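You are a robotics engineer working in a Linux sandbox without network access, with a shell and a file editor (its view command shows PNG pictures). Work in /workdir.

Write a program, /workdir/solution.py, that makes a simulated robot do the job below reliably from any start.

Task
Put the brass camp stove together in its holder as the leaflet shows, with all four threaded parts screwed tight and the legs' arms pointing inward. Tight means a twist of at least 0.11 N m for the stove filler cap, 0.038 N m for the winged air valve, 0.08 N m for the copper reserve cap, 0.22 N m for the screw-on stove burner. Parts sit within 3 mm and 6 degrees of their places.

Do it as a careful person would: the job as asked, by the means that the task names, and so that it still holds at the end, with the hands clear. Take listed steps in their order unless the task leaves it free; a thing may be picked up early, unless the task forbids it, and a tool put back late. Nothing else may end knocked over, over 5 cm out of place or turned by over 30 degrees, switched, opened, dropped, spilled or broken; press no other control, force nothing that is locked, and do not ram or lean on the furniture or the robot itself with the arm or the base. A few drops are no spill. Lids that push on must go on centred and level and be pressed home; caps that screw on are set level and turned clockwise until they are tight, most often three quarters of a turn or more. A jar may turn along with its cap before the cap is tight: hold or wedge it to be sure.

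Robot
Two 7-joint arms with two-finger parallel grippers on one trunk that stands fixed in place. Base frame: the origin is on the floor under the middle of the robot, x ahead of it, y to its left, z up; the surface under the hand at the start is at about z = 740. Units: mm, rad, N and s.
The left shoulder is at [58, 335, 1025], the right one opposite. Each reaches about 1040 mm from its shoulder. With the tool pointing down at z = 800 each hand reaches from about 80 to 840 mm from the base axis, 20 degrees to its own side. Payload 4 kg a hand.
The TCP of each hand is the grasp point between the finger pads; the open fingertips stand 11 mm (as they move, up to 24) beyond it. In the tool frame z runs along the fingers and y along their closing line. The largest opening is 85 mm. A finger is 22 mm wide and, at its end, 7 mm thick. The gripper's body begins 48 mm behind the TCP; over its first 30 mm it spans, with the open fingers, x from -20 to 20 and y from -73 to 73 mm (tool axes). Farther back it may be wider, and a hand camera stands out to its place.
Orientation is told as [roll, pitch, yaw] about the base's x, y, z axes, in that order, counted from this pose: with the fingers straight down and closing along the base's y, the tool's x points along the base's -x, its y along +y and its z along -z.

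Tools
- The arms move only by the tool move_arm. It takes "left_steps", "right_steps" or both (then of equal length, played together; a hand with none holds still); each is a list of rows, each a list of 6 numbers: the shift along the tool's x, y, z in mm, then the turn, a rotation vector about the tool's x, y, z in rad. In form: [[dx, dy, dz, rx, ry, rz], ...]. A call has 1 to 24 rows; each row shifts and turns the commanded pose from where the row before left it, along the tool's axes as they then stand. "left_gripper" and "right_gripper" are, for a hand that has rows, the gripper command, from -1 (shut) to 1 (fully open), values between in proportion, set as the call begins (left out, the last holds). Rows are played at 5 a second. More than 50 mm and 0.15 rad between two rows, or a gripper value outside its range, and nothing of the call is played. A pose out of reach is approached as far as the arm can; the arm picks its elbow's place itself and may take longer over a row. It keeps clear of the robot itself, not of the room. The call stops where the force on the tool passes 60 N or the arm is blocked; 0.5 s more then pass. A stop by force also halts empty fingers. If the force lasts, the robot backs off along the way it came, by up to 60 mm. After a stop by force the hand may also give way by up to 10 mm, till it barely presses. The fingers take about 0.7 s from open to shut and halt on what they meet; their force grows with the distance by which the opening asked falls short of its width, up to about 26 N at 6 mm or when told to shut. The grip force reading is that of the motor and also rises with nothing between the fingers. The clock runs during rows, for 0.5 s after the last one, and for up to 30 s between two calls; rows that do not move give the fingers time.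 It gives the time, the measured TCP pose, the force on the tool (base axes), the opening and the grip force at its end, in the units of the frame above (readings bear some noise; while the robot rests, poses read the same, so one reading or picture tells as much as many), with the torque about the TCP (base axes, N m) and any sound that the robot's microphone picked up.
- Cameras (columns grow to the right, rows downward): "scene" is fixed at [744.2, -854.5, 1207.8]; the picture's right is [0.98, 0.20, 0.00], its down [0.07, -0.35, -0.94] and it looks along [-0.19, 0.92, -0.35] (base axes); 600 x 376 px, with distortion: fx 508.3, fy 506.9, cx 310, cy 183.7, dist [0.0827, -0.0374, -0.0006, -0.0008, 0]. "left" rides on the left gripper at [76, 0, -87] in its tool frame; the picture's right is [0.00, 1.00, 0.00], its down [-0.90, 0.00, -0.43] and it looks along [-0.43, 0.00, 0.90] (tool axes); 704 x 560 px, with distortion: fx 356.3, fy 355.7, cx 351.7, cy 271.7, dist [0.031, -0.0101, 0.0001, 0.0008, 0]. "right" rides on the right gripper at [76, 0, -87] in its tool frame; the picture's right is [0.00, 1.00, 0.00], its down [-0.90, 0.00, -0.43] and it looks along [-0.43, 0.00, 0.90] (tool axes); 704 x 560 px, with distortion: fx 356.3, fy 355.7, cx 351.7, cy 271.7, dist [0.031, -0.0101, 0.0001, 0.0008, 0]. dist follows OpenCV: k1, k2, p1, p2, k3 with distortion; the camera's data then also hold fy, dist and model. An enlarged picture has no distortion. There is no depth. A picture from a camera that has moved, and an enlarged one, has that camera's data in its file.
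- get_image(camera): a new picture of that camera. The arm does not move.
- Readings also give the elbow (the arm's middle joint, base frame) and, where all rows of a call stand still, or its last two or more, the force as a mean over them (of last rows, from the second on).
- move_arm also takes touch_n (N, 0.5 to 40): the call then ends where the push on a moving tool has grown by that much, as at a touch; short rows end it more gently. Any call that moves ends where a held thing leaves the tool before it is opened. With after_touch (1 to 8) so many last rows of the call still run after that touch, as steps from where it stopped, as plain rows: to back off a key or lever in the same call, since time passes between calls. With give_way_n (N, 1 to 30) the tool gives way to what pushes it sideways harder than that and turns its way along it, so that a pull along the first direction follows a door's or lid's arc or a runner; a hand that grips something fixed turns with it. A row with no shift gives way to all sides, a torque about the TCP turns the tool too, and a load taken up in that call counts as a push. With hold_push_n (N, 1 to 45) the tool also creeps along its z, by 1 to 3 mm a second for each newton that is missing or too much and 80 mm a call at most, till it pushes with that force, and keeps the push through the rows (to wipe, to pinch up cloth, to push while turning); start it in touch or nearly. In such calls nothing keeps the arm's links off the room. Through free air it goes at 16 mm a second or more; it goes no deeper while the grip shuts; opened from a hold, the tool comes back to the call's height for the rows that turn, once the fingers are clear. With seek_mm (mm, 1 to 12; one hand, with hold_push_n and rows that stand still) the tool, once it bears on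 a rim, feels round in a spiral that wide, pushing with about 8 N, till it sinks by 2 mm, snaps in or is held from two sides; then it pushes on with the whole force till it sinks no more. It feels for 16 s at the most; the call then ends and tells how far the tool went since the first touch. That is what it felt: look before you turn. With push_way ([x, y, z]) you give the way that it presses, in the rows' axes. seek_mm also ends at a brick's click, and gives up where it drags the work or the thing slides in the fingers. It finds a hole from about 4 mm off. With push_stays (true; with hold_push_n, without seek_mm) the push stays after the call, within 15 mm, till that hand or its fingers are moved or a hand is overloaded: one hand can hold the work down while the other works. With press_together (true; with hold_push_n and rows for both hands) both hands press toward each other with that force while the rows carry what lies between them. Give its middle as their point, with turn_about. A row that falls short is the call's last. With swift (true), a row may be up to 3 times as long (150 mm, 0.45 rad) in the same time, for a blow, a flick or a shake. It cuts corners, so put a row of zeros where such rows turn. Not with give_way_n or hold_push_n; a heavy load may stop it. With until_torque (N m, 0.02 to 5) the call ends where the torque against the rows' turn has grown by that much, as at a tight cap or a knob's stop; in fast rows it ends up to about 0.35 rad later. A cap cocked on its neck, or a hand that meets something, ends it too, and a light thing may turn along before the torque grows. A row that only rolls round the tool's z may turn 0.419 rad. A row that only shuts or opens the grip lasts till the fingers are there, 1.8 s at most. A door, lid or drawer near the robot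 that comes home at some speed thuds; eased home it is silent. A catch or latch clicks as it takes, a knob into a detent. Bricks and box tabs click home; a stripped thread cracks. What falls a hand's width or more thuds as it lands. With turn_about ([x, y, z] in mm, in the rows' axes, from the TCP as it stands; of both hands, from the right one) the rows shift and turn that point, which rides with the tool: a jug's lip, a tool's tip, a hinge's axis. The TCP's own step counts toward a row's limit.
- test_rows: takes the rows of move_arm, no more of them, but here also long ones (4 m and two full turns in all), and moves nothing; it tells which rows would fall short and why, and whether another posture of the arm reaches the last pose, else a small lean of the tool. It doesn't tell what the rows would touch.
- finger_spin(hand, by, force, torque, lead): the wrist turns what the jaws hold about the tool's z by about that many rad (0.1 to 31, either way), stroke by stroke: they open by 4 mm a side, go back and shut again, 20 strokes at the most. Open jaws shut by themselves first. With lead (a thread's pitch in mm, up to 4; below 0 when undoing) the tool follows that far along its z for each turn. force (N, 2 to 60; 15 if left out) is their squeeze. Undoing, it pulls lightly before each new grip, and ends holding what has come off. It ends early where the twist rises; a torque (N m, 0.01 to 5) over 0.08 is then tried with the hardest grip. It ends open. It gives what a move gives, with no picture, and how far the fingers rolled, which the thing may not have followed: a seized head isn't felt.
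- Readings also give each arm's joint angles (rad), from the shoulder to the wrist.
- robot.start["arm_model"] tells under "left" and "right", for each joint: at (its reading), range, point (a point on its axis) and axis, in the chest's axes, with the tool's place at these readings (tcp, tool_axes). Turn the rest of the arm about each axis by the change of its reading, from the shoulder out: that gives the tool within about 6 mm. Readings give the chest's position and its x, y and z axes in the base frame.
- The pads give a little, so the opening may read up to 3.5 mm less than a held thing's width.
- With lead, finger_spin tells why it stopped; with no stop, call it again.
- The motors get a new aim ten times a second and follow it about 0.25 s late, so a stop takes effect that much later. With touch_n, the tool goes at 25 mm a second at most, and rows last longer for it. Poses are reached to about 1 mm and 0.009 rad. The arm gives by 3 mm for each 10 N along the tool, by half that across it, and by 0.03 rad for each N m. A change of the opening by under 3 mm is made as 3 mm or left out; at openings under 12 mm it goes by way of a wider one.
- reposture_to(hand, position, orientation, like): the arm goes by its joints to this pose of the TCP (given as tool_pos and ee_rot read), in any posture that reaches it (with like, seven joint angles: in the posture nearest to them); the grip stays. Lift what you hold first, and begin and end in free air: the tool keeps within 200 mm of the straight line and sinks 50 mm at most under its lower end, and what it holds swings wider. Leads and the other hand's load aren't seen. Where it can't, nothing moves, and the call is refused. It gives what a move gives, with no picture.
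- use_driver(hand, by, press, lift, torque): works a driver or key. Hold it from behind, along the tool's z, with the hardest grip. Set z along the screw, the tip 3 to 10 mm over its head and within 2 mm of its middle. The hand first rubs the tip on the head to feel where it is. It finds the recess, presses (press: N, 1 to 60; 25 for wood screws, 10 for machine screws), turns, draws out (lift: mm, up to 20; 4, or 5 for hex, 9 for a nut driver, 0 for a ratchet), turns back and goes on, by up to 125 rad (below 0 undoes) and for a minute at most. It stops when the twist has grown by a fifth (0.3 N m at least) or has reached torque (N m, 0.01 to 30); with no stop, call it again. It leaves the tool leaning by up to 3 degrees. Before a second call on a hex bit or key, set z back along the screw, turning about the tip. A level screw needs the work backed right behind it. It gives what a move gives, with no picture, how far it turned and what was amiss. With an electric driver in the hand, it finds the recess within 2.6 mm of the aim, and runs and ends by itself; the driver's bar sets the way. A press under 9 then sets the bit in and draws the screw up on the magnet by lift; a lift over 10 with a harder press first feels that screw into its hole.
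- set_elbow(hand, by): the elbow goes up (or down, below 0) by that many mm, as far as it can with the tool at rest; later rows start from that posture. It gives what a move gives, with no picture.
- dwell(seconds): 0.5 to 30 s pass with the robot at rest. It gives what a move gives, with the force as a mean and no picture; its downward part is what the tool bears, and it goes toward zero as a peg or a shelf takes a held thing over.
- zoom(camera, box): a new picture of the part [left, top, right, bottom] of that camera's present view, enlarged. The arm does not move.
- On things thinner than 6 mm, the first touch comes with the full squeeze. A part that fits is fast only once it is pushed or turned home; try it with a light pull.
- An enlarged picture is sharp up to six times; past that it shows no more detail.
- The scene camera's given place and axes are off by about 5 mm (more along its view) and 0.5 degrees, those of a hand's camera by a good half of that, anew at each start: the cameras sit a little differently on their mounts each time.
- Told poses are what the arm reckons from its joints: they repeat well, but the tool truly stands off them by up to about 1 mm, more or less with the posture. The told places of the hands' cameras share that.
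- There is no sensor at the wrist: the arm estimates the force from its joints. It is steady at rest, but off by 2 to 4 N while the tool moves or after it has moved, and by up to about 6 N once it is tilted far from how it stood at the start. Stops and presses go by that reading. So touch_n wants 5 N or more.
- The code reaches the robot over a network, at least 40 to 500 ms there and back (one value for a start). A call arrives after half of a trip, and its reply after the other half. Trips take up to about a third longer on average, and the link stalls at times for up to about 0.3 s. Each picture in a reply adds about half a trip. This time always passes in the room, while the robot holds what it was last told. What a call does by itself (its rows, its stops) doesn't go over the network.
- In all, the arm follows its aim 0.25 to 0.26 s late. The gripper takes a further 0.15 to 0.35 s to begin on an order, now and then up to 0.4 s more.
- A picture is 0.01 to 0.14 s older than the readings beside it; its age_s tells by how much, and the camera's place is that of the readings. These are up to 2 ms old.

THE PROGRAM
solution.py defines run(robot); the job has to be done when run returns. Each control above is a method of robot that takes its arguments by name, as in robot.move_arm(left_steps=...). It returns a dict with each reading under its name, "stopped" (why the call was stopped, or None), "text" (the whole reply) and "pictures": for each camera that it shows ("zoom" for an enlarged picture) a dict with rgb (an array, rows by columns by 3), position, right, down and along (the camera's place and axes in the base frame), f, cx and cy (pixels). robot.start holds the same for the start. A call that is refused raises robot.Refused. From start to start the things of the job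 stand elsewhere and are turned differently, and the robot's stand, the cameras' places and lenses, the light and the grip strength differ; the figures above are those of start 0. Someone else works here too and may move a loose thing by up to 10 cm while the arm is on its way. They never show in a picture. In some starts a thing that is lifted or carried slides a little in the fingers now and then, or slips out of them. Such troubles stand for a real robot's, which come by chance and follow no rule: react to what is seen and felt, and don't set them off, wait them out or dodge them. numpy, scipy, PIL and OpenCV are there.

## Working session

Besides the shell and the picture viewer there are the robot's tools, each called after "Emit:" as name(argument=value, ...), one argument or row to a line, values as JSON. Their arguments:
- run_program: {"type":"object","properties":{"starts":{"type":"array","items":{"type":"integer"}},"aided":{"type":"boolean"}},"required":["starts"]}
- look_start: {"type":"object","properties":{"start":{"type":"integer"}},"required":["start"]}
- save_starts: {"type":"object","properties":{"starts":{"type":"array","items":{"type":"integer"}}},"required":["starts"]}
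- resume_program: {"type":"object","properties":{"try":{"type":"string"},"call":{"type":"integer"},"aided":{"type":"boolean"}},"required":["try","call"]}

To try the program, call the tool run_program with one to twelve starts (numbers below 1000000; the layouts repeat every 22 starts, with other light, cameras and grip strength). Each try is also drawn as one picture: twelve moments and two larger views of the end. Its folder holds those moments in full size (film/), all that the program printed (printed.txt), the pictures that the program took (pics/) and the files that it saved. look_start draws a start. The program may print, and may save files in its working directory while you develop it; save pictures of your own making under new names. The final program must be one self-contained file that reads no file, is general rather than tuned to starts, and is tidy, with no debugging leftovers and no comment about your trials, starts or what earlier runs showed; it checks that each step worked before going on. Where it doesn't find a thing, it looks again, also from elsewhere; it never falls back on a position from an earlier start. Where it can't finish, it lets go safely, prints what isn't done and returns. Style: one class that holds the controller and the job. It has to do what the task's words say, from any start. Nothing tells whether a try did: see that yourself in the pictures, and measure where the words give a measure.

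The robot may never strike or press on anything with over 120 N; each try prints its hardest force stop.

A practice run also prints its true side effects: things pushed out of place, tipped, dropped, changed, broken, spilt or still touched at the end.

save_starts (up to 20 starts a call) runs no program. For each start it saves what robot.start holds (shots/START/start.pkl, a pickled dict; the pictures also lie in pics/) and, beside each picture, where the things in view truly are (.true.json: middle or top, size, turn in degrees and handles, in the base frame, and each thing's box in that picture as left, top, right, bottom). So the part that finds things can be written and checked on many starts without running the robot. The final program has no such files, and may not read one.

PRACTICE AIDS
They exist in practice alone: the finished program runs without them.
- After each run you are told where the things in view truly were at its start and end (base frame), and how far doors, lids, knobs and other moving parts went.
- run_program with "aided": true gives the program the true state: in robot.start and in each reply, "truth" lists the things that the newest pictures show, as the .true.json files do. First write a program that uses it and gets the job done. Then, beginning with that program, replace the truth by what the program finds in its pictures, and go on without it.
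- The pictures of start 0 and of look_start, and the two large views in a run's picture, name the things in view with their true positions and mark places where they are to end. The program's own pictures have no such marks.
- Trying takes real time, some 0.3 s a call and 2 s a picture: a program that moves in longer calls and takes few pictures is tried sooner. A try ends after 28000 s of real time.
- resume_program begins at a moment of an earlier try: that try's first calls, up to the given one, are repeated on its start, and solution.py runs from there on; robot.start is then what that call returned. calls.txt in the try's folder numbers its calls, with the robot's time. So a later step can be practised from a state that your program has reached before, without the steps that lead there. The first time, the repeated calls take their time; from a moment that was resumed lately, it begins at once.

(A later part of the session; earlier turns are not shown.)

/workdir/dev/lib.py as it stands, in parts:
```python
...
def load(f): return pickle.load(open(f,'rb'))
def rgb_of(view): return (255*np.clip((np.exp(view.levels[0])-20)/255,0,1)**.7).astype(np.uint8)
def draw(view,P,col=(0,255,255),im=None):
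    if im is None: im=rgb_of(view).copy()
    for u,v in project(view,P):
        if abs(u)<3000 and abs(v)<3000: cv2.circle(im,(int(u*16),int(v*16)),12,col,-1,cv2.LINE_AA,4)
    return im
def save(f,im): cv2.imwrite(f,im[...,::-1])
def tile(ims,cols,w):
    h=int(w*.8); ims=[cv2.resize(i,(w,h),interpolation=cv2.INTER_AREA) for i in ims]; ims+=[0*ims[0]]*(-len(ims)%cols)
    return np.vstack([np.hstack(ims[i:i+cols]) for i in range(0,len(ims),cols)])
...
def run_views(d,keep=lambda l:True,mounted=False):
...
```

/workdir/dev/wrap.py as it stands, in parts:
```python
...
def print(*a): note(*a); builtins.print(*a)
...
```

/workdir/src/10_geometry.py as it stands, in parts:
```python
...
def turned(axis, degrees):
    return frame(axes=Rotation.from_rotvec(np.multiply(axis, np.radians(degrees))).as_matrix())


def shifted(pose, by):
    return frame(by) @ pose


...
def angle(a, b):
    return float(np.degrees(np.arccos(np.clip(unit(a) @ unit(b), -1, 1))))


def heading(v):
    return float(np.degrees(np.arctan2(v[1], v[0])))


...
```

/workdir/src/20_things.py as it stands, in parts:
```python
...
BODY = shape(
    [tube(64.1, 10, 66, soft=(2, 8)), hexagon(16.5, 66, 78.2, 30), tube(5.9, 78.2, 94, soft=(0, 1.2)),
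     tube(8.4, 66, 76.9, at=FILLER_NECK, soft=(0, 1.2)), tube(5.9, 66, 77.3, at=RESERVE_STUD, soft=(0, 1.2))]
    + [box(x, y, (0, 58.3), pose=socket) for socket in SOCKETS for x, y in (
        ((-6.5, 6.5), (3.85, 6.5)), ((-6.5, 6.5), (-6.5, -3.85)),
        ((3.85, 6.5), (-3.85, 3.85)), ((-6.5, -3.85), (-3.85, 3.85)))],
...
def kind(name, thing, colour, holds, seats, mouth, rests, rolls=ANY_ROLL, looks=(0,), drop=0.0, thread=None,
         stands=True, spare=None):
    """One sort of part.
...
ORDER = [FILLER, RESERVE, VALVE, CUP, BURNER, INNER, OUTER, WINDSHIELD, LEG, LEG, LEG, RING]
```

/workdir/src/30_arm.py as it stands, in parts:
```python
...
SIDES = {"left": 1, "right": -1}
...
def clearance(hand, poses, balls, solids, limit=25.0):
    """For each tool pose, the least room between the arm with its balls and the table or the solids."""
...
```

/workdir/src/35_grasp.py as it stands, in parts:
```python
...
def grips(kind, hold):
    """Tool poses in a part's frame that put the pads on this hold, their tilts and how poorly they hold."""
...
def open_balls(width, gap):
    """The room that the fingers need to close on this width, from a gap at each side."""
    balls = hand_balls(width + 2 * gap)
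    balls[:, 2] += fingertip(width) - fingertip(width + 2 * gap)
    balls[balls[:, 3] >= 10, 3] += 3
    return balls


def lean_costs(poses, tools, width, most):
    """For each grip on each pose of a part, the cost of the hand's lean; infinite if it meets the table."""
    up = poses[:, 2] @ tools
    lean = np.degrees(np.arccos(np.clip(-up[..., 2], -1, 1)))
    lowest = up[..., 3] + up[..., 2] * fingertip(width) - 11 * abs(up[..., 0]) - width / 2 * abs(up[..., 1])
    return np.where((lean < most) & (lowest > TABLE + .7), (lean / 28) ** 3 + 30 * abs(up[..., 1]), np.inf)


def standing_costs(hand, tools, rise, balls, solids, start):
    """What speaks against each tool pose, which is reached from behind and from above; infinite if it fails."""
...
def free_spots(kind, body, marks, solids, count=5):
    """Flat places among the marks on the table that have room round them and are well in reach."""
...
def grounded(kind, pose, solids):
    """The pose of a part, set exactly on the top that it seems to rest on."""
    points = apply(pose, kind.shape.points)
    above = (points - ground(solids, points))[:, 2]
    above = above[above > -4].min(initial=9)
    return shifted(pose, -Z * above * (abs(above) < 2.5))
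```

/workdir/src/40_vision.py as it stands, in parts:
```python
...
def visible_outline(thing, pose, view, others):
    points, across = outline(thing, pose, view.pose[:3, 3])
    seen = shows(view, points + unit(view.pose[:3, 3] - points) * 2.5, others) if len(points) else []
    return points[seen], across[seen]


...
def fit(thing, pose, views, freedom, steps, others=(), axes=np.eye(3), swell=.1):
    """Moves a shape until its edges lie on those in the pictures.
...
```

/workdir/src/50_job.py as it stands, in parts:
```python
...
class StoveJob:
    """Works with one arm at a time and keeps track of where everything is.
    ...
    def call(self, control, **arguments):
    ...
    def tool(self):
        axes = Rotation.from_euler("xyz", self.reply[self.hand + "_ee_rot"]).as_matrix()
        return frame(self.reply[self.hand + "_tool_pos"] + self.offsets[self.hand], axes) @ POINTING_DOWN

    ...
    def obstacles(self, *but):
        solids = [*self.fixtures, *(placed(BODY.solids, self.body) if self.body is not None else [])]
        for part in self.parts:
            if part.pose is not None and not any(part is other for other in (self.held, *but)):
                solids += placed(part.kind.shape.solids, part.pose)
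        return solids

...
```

```bash
cd /workdir; echo s3; dev/lg 024_start3 55 135 | cut -c1-140; echo s11;  dev/lg 024_start11 55 260 | grep -v -E 'reach:|picked|RECOVER' | cut -c1-140; echo s13; dev/lg 024_start13 586 660 | cut -c1-140
```

```text
s3
  57   109 cal left [565.2  56.5 749. ] [  0.6   0.9 -13.5] [-0.1  0.2  0. ] [5.2 5.1 5. ]
  58   109 cal scene [ 1.3 11.7  3.3] [ 0.8  0.  -0.4]
large wood [389.1 157.5] 137 0.67
large wood [678.9 -99.2] 135 0.67
hunt pot ring [([450, 223, 768], 0.34), ([191, 154, 752], 0.04)]
hunt burner [([709, 31, 769], 0.4), ([638, 187, 747], 0.32)]
hunt spirit cup [([642, 183, 738], 0.54), ([466, 19, 760], 0.1)]
hunt filler cap [([454, 17, 752], 0.55), ([633, 192, 744], 0.19)]
hunt reserve cap [([396, -36, 749], 0.53)]
hunt air valve [([578, -106, 759], 0.43), ([645, 186, 756], 0.25)]
hunt outer flame cap [([670, 118, 752], 0.65), ([214, 168, 792], 0.37)]
hunt windshield [([454, -72, 775], 0.42), ([215, 178, 787], 0.38)]
hunt inner flame cap [([613, -259, 743], 0.37), ([202, 78, 768], 0.31)]
  58   109 == burner real 765
  64   148  found l [685.   27.5 756.8] tilt 63.5 moved 1 [2, 0.69, 0.75, 0.9]
  64   148 == windshield real 787
  70   155  found l [454.3 -71.5 740.5] tilt 0.1 moved 0 [2, 0.72, 0.77, 0.96]
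  70   155 == inner flame cap real 794
  77   167  found r [ 612.5 -256.7  739.5] tilt 0.4 moved 6 [2, 0.51, 0.56, 0.96]
  77   167 == filler cap real 803
  81   173 UNWIND None [3.06, -1.286, 1.689, 1.267, 0.885, 1.496, -0.101]
  86   193  found r [453.6  16.4 740.4] tilt 0.6 moved 0 [2, 0.68, 0.74, 0.91]
  86   193  plan r seat cost 14 w 25 gap 6 lean 1/0 tip [-0.  0.  1.] 1s
Setback with the filler cap: it is no longer where it was.
  90   198  RECOVER 37.3 0.1
  90   198 == filler cap real 828
 100   216  WEAK r [474.9  27.9 767.2] tilt 126.6 moved 36 [3, 0.03, 0.17, 0.0]
hunt filler cap [([510, -55, 751], 0.59), ([642, 173, 753], 0.19)]
 115   238  found r [510.6 -55.5 740.2] tilt 0.7 moved 1 [2, 0.73, 0.8, 0.92]
 115   238  plan l seat cost 21 w 25 gap 6 lean 1/0 tip [ 0. -0.  1.] 0s
 125   256  reach: part moved [-0.1  0.9  0. ] err [ 0.2  0.1 -0. ]
 127   259  picked 25.7
 131   262  held [-0.2 -0.3 -0.2] [-0.1 -0.7 -0. ] 0.81 207
 133   266    touch=5 [533.6  24.2 845.7] F [-0.5  1.8  2.8] Mz -0.04 gap 25.7 r6 the force on the tool ch
 133   266  let go at [  0.6 -45.1  71.7]
 135   268 == filler cap real 897
s11
  58   117 cal left [671.3 -49.6 749. ] [-3.1  2.2  1.7] [ 0.1  0.1 -0. ] [5.4 5.3 5.2]
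  59   117 cal scene [-7.9 14.7 -7.4] [ 0.5  0.2 -0.3]
large wood [532.8  67.8] -39 0.49
large wood [ 818.1 -177.8] 135 0.48
hunt pot ring [([591, 138, 764], 0.24), ([527, 320, 754], 0.04)]
hunt burner [([956, -187, 756], 0.47), ([470, 103, 771], 0.2)]
hunt spirit cup [([475, 97, 748], 0.13), ([961, -187, 745], 0.1)]
hunt filler cap [([629, -289, 752], 0.61), ([473, 93, 773], 0.19)]
hunt reserve cap [([531, -144, 746], 0.63)]
hunt air valve [([563, -92, 742], 0.53), ([959, -203, 760], 0.22)]
hunt outer flame cap [([715, -384, 747], 0.45), ([594, 315, 752], 0.28)]
hunt windshield [([385, -49, 777], 0.33), ([558, 309, 785], 0.28)]
hunt inner flame cap [([784, -293, 765], 0.43), ([569, 226, 780], 0.29)]
  59   117 == spirit cup real 760
  68   161  found l [472.   98.9 742.3] tilt 4.1 moved 4 [3, 0.55, 0.58, 0.66, 'unsure']
  68   161 == windshield real 788
  74   170  found l [390.5 -38.1 749.6] tilt 19.1 moved 6 [2, 0.74, 0.79, 0.95]
  74   170 == filler cap real 796
  84   193  WEAK r [ 629.3 -284.7  740.5] tilt 0.5 moved 5 [3, 0.38, 0.4, 0.8]
  91   213 UNWIND None [-1.557, -0.749, -2.466, 1.794, 0.513, 0.469, 0.119]
  96   228  WEAK r [467.3 102.3 768.4] tilt 49.7 moved 13 [3, 0.24, 0.26, 0.86]
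 105   247  WEAK r [562.7 -92.8 740.3] tilt 157.2 moved 10 [3, 0.06, 0.2, 0.09]
 114   266  WEAK r [ 939.1 -192.7  757.1] tilt 121.3 moved 20 [3, 0.36, 0.4, 0.9]
hunt filler cap [([630, -288, 751], 0.36)]
 133   304  WEAK r [ 628.  -287.3  735. ] tilt 1.6 moved 5 [3, 0.36, 0.38, 0.75]
hunt filler cap [([627, -285, 746], 0.31), ([466, 94, 763], 0.22)]
 178   388  found r [ 628.7 -284.2  736.5] tilt 1.8 moved 3 [2, 0.55, 0.6, 0.85]
 178   388  plan r seat cost 16 w 25 gap 6 lean 2/0 tip [ 0. -0.  5.] 1s
 193   407  held [ 0.7  1.1 -0.2] [ 0.2 -2.5  0. ] 0.61 216
 198   414    touch=5 [637.7 -81.3 848.1] F [0.1 0.3 4.4] Mz 0.11 gap 25.5 
 198   414  let go at [  0.2 -44.2  70.9]
 200   416 == filler cap real 1015
 209   430  WEAK r [650.  -79.6 827.7] tilt 68.8 misfit [ 8.  10.7 68.8  0. ] [3, 0.2, 0.21, 0.77]
hunt filler cap [([484, 91, 771], 0.3), ([541, -143, 751], 0.2)]
 227   461  WEAK r [467.6  92.6 761.4] tilt 57.9 moved 26 [3, 0.21, 0.22, 0.87]
 233   473  found r [ 549.8 -145.6  756.8] tilt 130.6 moved 2 [2, 0.57, 0.62, 0.88]
 233   473  plan r [538.2  58.1 764.6] cost 17 w 25 gap 6 lean 36/5 tip [-4.   0.   7.3] 18s
Setback with the filler cap: it is no longer where it was.
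 236   492 == filler cap real 1107
 242   501  found r [ 549.6 -145.7  756.2] tilt 130.7 moved 2 [2, 0.56, 0.62, 0.89]
 242   501  plan l [538.2  58.1 764.6] cost 21 w 25 gap 6 lean 16/25 tip [-5.4  0.   9.5] 16s
 257   540  held [ 0.5 -0.4 -0.2] [ 0.  -0.4 -0.3] 0.85 143
Setback with the filler cap: the hand has no room the way it holds it.
 260   548    touch=5 [ 543.9 -144.5  770.9] F [-1.3  0.8  0.4] Mz -0.03 gap 25.2 r10 the force on the tool ch
 260   548  let go at [ -15.6 -152.1    9.6]
s13
 586   992  found r [533.1  23.4 830.6] tilt 0.8 misfit [ 0.3 -0.6  0.8  0. ] [2, 0.66, 0.74, 0.92]
 586   992 == spirit cup real 1742
 592   999  found r [379.4 132.9 751.9] tilt 0.6 moved 3 [2, 0.78, 0.84, 0.84]
 592   999  plan r seat cost 14 w 48 gap 6 lean 1/0 tip [-3.  -0.   1.2] 3s
 601  1011  reach: part moved [-0.1 -0.  -0.1] err [ 1.  -0.2  0.6]
Setback with the spirit cup: the fingers did not close on it as they should.
 604  1016  RECOVER 60.5 0.0
 604  1016 == spirit cup real 1766
 615  1038  WEAK r [367.1 118.  760.6] tilt 81.0 moved 21 [3, 0.04, 0.11, 0.17, 'unsure']
hunt spirit cup [([328, 114, 757], 0.43), ([338, 103, 779], 0.13)]
 630  1060  found r [328.2 114.4 751.8] tilt 0.5 moved 1 [2, 0.72, 0.78, 0.84]
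 630  1060  plan l [ 480.7 -101.1  740. ] cost 46 w 48 gap 6 lean 35/35 tip [-7.2  0.   7.4] 9s
 640  1085  reach: part moved [0.6 0.2 0.8] err [-0.6  0.5  0.2]
 642  1089  picked 47.2
Setback with the spirit cup: no clear way.
 642  1089  RECOVER 47.2 23.9
 645  1094    touch=5 [332.  118.4 778. ] F [ 3.8  0.9 -0.1] Mz -0.14 gap 47.2 r9 the force on the tool ch
 645  1094  let go at [-209.5 -124.7    3.8]
 647  1096 == spirit cup real 1858
 651  1103 UNWIND None [3.063, -0.667, 1.648, 1.796, 0.684, 1.553, 1.758]
 659  1128  found l [328.  115.1 752.3] tilt 0.5 moved 1 [3, 0.63, 0.66, 0.85]
 659  1128  plan l seat cost 57 w 48 gap 6 lean 30/30 tip [ 3.6 -0.   7. ] 10s
```

```bash
cd /workdir; grep -h -E 'cal (left|right)' runs/024_start*/log.txt | cut -c11-100 | paste - - ; cat > /tmp/a6.py <<'E'
exec(open('/workdir/dev/lib.py').read())
d='/workdir/runs/024_start11'; ims=[]
S=load(d+'/states.pkl'); body=S[59]['body']; m=S[59]['mounts']; o=S[59]['offsets']
for v in run_views(d,lambda l:l['tag']=='cal' and l['camera']!='scene'):
    v.pose=shifted(v.told,o[v.camera])@m[v.camera]
    f=fit(BODY,body,[v],(.01,)*6,(.5,)); print(v.camera,round(f.share,2),f.count)
    ims.append(draw(v,visible_outline(BODY,body,v,[])[0]))
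for v in run_views(d,lambda l:l['call'] in (77,80,81,83,84,203,206,208,209,205),True)[:4]: ims.append(rgb_of(v))
save('/tmp/a.png',tile(ims,4,450))
E
python3 /tmp/a6.py
```

```text
 cal right [670.5 -47.3 749. ] [-0.4 -7.6  8.7] [-1.  -0.8  0.1] [5.3 5.3 5.2]	 cal left [671.3 -49.6 749. ] [-3.1  2.2  1.7] [ 0.1  0.1 -0. ] [5.4 5.3 5.2]
 cal right [601.6  21.3 749. ] [ 0.8  1.8 -5.1] [-0.2  0.1 -0.1] [5.1 5.  5. ]	 cal left [600.9  21.3 749. ] [0.1 1.  1.4] [-0.1 -0.2  0.1] [5.  5.  4.9]
 cal right [565.5  55.8 749. ] [ 0.5 -0.8  1.5] [0.1 0.1 0.2] [4.9 4.9 4.9]	 cal left [564.3  55.9 749. ] [ 0.7  0.1 -0.7] [-0.1 -0.1 -0.3] [5.  5.  4.9]
 cal right [600.6 -49.4 749. ] [ 2.5 -0.5 -4.7] [-0.1 -0.1  0.1] [5.  5.  4.9]	 cal left [601.2 -49.2 749. ] [ 1.3 -2.3 -0.9] [ 0.1  0.1 -0. ] [5.1 5.  5. ]
 cal right [601.2 -49.2 749. ] [ 1.2 -4.4 -3.4] [-0.2  0.1  0.1] [5.1 5.1 5. ]	 cal left [600.9 -49.6 749. ] [-2.1 -3.7 -8.4] [-0.1  0.1  0.1] [5.2 5.2 5.1]
 cal right [566.   57.2 749. ] [ 1.   1.1 -2.8] [ 0.3 -0.1  0.1] [5.1 5.1 5. ]	 cal left [565.2  56.5 749. ] [  0.6   0.9 -13.5] [-0.1  0.2  0. ] [5.2 5.1 5. ]
 cal right [672.2  20.4 749. ] [ 0.1 -1.6  0.6] [-0.   0.1 -0.1] [5.1 5.1 5.1]	 cal left [672.   22.3 749. ] [ 1.   0.2 -2.9] [-0.1  0.   0. ] [5.1 5.1 5. ]
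 cal right [439.6  -9.6 749. ] [-0.3  2.5  5.3] [-0.2 -0.2 -0. ] [4.8 4.8 4.7]	 cal left [439.9 -10.3 749. ] [ 0.6 -0.3 -0.6] [-0.   0.1 -0.1] [4.9 4.8 4.7]
 cal right [601.2  92.6 749. ] [-2.7  1.5  0.1] [ 0.1 -0.3 -0. ] [5.  5.  4.9]	 cal left [602.   91.9 749. ] [-1.7 -2.1 -0.8] [ 0.1 -0.1 -0. ] [4.9 4.9 4.9]
 cal right [705.2  55.2 749. ] [ 1.1  1.5 -6.4] [0.1 0.1 0.3] [5.2 5.2 5.1]	 cal left [707.5  55.9 749. ] [3.4 4.4 5.2] [-0.  -0.2 -0. ] [5.2 5.2 5.1]
 cal right [601.4  92.4 749. ] [ 1.3  1.5 -2.9] [-0.2  0.1 -0.1] [5.  5.  4.9]	 cal left [600.7  92.  749. ] [-4.3 -0.3  3.2] [-0.1  0.1  0.1] [4.9 4.9 4.8]
 cal right [671.6  92.4 749. ] [-2.9 -1.  -2.2] [-0.  -0.2  0. ] [5.2 5.2 5.1]	 cal left [671.2  90.9 749. ] [-1.7 -0.3  0.2] [ 0. -0. -0.] [5.  5.1 5. ]
right 0.62 564
right 0.72 470
right 0.49 480
right 0.37 554
left 0.74 520
left 0.86 452
left 0.81 559
left 0.67 530
```

View /tmp/a.png

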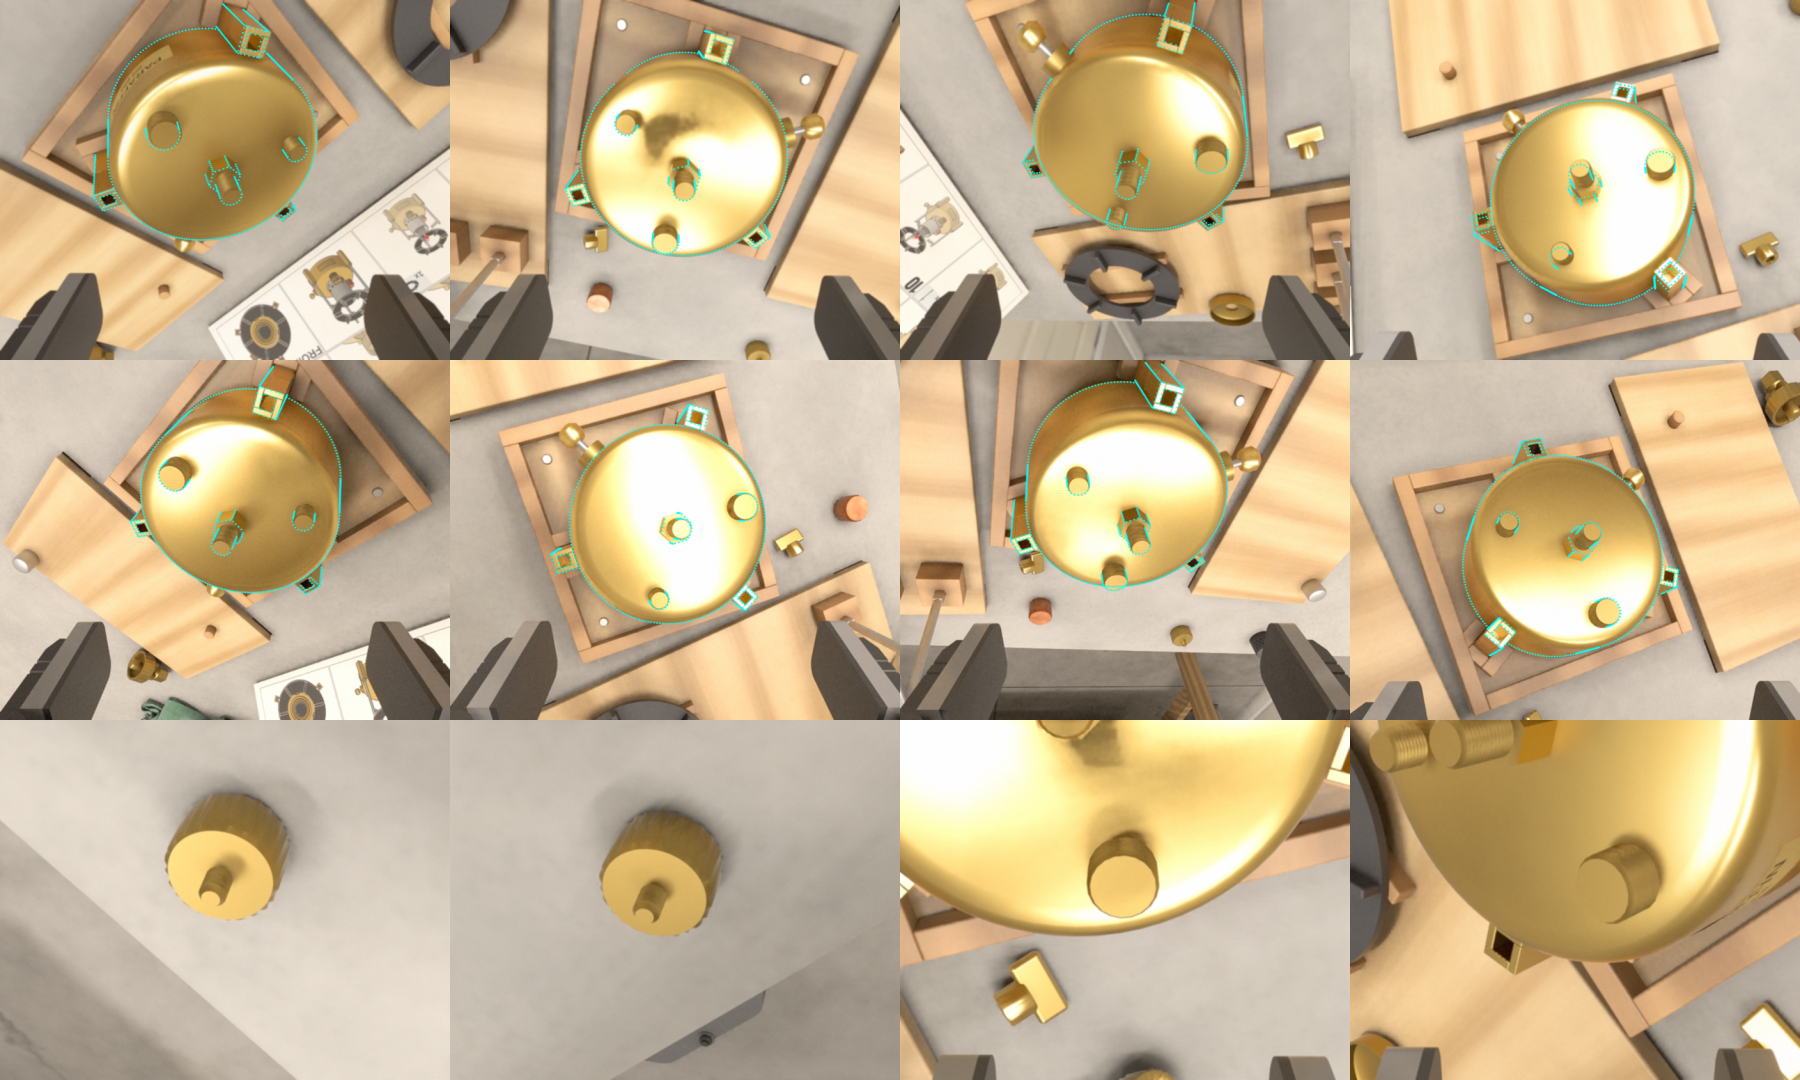

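```bash
cd /workdir; cat >> dev/lib.py <<'E'
def job_at(run,call=None,tool=None):
    """A job object in the state that a run had at a call."""
    SS=load(f'/workdir/runs/{run}/states.pkl'); call=max(c for c in SS if call is None or c<=call); S=SS[call]
    job=StoveJob.__new__(StoveJob); job.held=None; job.call_no=call
    job.parts=[Record(kind=kind,seat=kind.seats[ORDER[:i].count(kind)]) for i,kind in enumerate(ORDER)]
    for k,v in S.items():
        if k not in ('parts','held','fixtures'): setattr(job,k,v)
    job.fixtures=[Record(**s) for s in S['fixtures']]
    for p,d in zip(job.parts,S['parts']): vars(p).update({k:v for k,v in d.items() if k!='seat'})
    L=[l for l in load(f'/workdir/runs/{run}/log.pkl') if l['call']<=call and l['hand']==job.hand]
    job._tool=L[-1]['tool']; job._open=L[-1]['opening']; job.tool=lambda:job._tool; job.opening=lambda:job._open
    return job
E
cat > /tmp/b1.py <<'E'
exec(open('/workdir/dev/lib.py').read())
for s in (3,4,7,12,14):
    job=job_at(f'024_start{s}'); part=next(p for p in job.parts if not p.done); kind=part.kind
    pose=grounded(kind,part.pose,job.fixtures); solids=job.obstacles(part)
    print(s,kind.name,pose[:3,3],angle(pose[:3,2],Z).__round__(),'spots',free_spots(kind,job.body,job.marks,solids).round().tolist())
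    if len(kind.rolls)>6: pose=pose@turned(Z,heading(-pose[2]))
    picks=np.array([pose@turned(Z,r) for r in kind.rolls])
    for h in kind.holds+kind.spare:
        tools,tilts,costs=grips(kind,h)
        for gap in (6,3):
            for hand in SIDES:
                take=lean_costs(picks,tools,h.width,62); r,c=np.nonzero(np.isfinite(take))
                if len(r)>3000: k=np.random.choice(len(r),3000); r,c=r[k],c[k]
                T=picks[c]@tools[r]
                if not len(T): print('  ',h.width,gap,hand,'none'); continue
                sc=standing_costs(hand,T,30,open_balls(h.width,gap),solids,job.tool()); ok=np.isfinite(sc)
                room=clearance(hand,T,open_balls(h.width,gap),solids,5)
                print('  ',h.width,gap,hand,len(T),'ok',ok.sum(),'best room',room.max().round(1),'tilts',sorted(set(tilts[r[ok]].tolist())))
E
python3 /tmp/b1.py; dev/lg 024_start9 640 790 | grep -B3 -E 'Setback' | cut -c1-130 | head -24;  dev/lg 024_start12 150 330 | grep -B4 -E 'Setback' | cut -c1-130; dev/lg 024_start14 50 200 | grep -B4 -E 'no clear' | cut -c1-130
```

```text
3 air valve [502.35 -23.71 760.58] 179 spots [[410.0, 115.0, 752.0], [362.0, 151.0, 752.0], [422.0, -17.0, 740.0], [494.0, -113.0, 740.0], [302.0, 151.0, 752.0]]
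   24.6 6 left 20 ok 0 best room -26.3 tilts []
   24.6 6 right 20 ok 0 best room -26.3 tilts []
   24.6 3 left 20 ok 0 best room -24.1 tilts []
   24.6 3 right 20 ok 0 best room -24.1 tilts []
   12.8 6 left 90 ok 0 best room -22.0 tilts []
   12.8 6 right 90 ok 0 best room -22.0 tilts []
   12.8 3 left 90 ok 0 best room -19.8 tilts []
   12.8 3 right 90 ok 0 best room -19.8 tilts []
4 air valve [593.72 -81.23 750.42] 114 spots [[540.0, 94.0, 752.0], [504.0, -38.0, 740.0], [564.0, -62.0, 740.0], [480.0, 94.0, 752.0], [612.0, -110.0, 740.0]]
   24.6 6 left 134 ok 64 best room 2.8 tilts [110, 115, 120]
   24.6 6 right 134 ok 64 best room 2.8 tilts [110, 115, 120]
   24.6 3 left 134 ok 71 best room 2.8 tilts [110, 115, 120]
   24.6 3 right 134 ok 71 best room 2.8 tilts [110, 115, 120]
   12.8 6 left 184 ok 33 best room 5.0 tilts [105, 110, 115]
   12.8 6 right 184 ok 33 best room 5.0 tilts [105, 110, 115]
   12.8 3 left 184 ok 33 best room 5.0 tilts [105, 110, 115]
   12.8 3 right 184 ok 33 best room 5.0 tilts [105, 110, 115]
7 air valve [ 684.14 -146.01  750.25] 114 spots [[588.0, -76.0, 740.0], [564.0, 92.0, 752.0], [648.0, -76.0, 740.0], [600.0, 140.0, 752.0], [696.0, -112.0, 740.0]]
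   24.6 6 left 124 ok 0 best room -4.4 tilts []
   24.6 6 right 124 ok 0 best room -4.4 tilts []
   24.6 3 left 124 ok 0 best room -2.8 tilts []
   24.6 3 right 124 ok 0 best room -2.8 tilts []
   12.8 6 left 180 ok 0 best room -3.1 tilts []
   12.8 6 right 180 ok 0 best room -3.1 tilts []
   12.8 3 left 180 ok 0 best room -0.6 tilts []
   12.8 3 right 180 ok 0 best room -0.6 tilts []
12 burner [416.97 -42.87 790.44] 152 spots [[457.0, -63.0, 740.0], [505.0, -99.0, 740.0], [553.0, -147.0, 740.0]]
   37.8 6 left 3000 ok 0 best room 0.6 tilts []
   37.8 6 right 3000 ok 0 best room 0.6 tilts []
   37.8 3 left 3000 ok 11 best room 2.5 tilts [115, 120]
   37.8 3 right 3000 ok 0 best room 2.5 tilts []
   54.0 6 left 42 ok 0 best room -18.8 tilts []
   54.0 6 right 42 ok 0 best room -18.8 tilts []
   54.0 3 left 42 ok 0 best room -18.6 tilts []
   54.0 3 right 42 ok 0 best room -18.6 tilts []
14 reserve cap [ 696.7  -120.07  751.3 ] 89 spots [[493.0, 35.0, 752.0], [433.0, -97.0, 740.0], [505.0, -169.0, 740.0], [445.0, -1.0, 752.0], [433.0, 143.0, 752.0]]
   22.6 6 left 3000 ok 0 best room -1.1 tilts []
   22.6 6 right 3000 ok 0 best room -1.1 tilts []
   22.6 3 left 3000 ok 0 best room -0.6 tilts []
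   22.6 3 right 3000 ok 0 best room -0.6 tilts []
   18.0 6 left 678 ok 0 best room -11.9 tilts []
   18.0 6 right 678 ok 0 best room -11.9 tilts []
   18.0 3 left 678 ok 0 best room -10.2 tilts []
   18.0 3 right 678 ok 0 best room -10.2 tilts []
 721  1212 == leg real 1906
 727  1220  found l [491.2 102.6 752. ] tilt 4.3 moved 7 [2, 0.65, 0.7, 0.93]
 727  1220  plan l seat cost 20 w 6 gap 6 lean 4/0 tip [ 0.   6.  69.5] 3s
Setback with the leg: no clear way.
--
 727  1220 == leg real 1916
 733  1228  found l [491.3 102.5 752.8] tilt 4.2 moved 0 [2, 0.63, 0.68, 0.92]
 733  1228  plan l seat cost 26 w 6 gap 6 lean 4/0 tip [ 0.   6.  69.5] 5s
Setback with the leg: no clear way.
--
 733  1228 == leg real 1928
 739  1238  found l [491.3 102.4 752.7] tilt 4.2 moved 0 [2, 0.65, 0.69, 0.92]
 739  1238  plan r seat cost 30 w 6 gap 6 lean 9/5 tip [ 0.  -1.6 69.6] 8s
Setback with the leg: no clear way.
--
 741  1246 == leg real 1948
 747  1255  found r [491.2 102.1 752.4] tilt 4.1 moved 0 [2, 0.72, 0.77, 0.91]
 747  1255  plan r seat cost 29 w 6 gap 6 lean 9/5 tip [ 0.  -1.6 69.6] 4s
Setback with the leg: no clear way.
--
 747  1255 == leg real 1959
 753  1265  found r [491.3 101.8 752.2] tilt 4.2 moved 0 [2, 0.69, 0.74, 0.9]
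 753  1265  plan r seat cost 35 w 6 gap 6 lean 9/5 tip [ 0.  -1.6 69.6] 4s
Setback with the leg: no clear way.
 164   336  found r [901.4 -72.1 739.7] tilt 0.6 moved 3 [2, 0.56, 0.61, 0.94]
 164   336  plan r [457.1  80.9 752. ] cost 36 w 23 gap 6 lean 35/35 tip [-8.4 -0.   7.3] 3s
 172   351  reach: part moved [-0.1 -0.5 -0.2] err [-0.4 -0.3 -0.4]
 174   355  picked 22.7
Setback with the reserve cap: no clear way.
  67   172  found r [841.1 -91.3 740.4] tilt 0.3 moved 1 [2, 0.7, 0.76, 0.89]
  67   172  plan r [481.2  34.8 752. ] cost 34 w 25 gap 6 lean 20/20 tip [-0.7  0.   5.1] 3s
  76   188  reach: part moved [ 0.  -0.1 -0.1] err [-0.  -0.4 -0. ]
  78   191  picked 25.2
Setback with the filler cap: no clear way.
```

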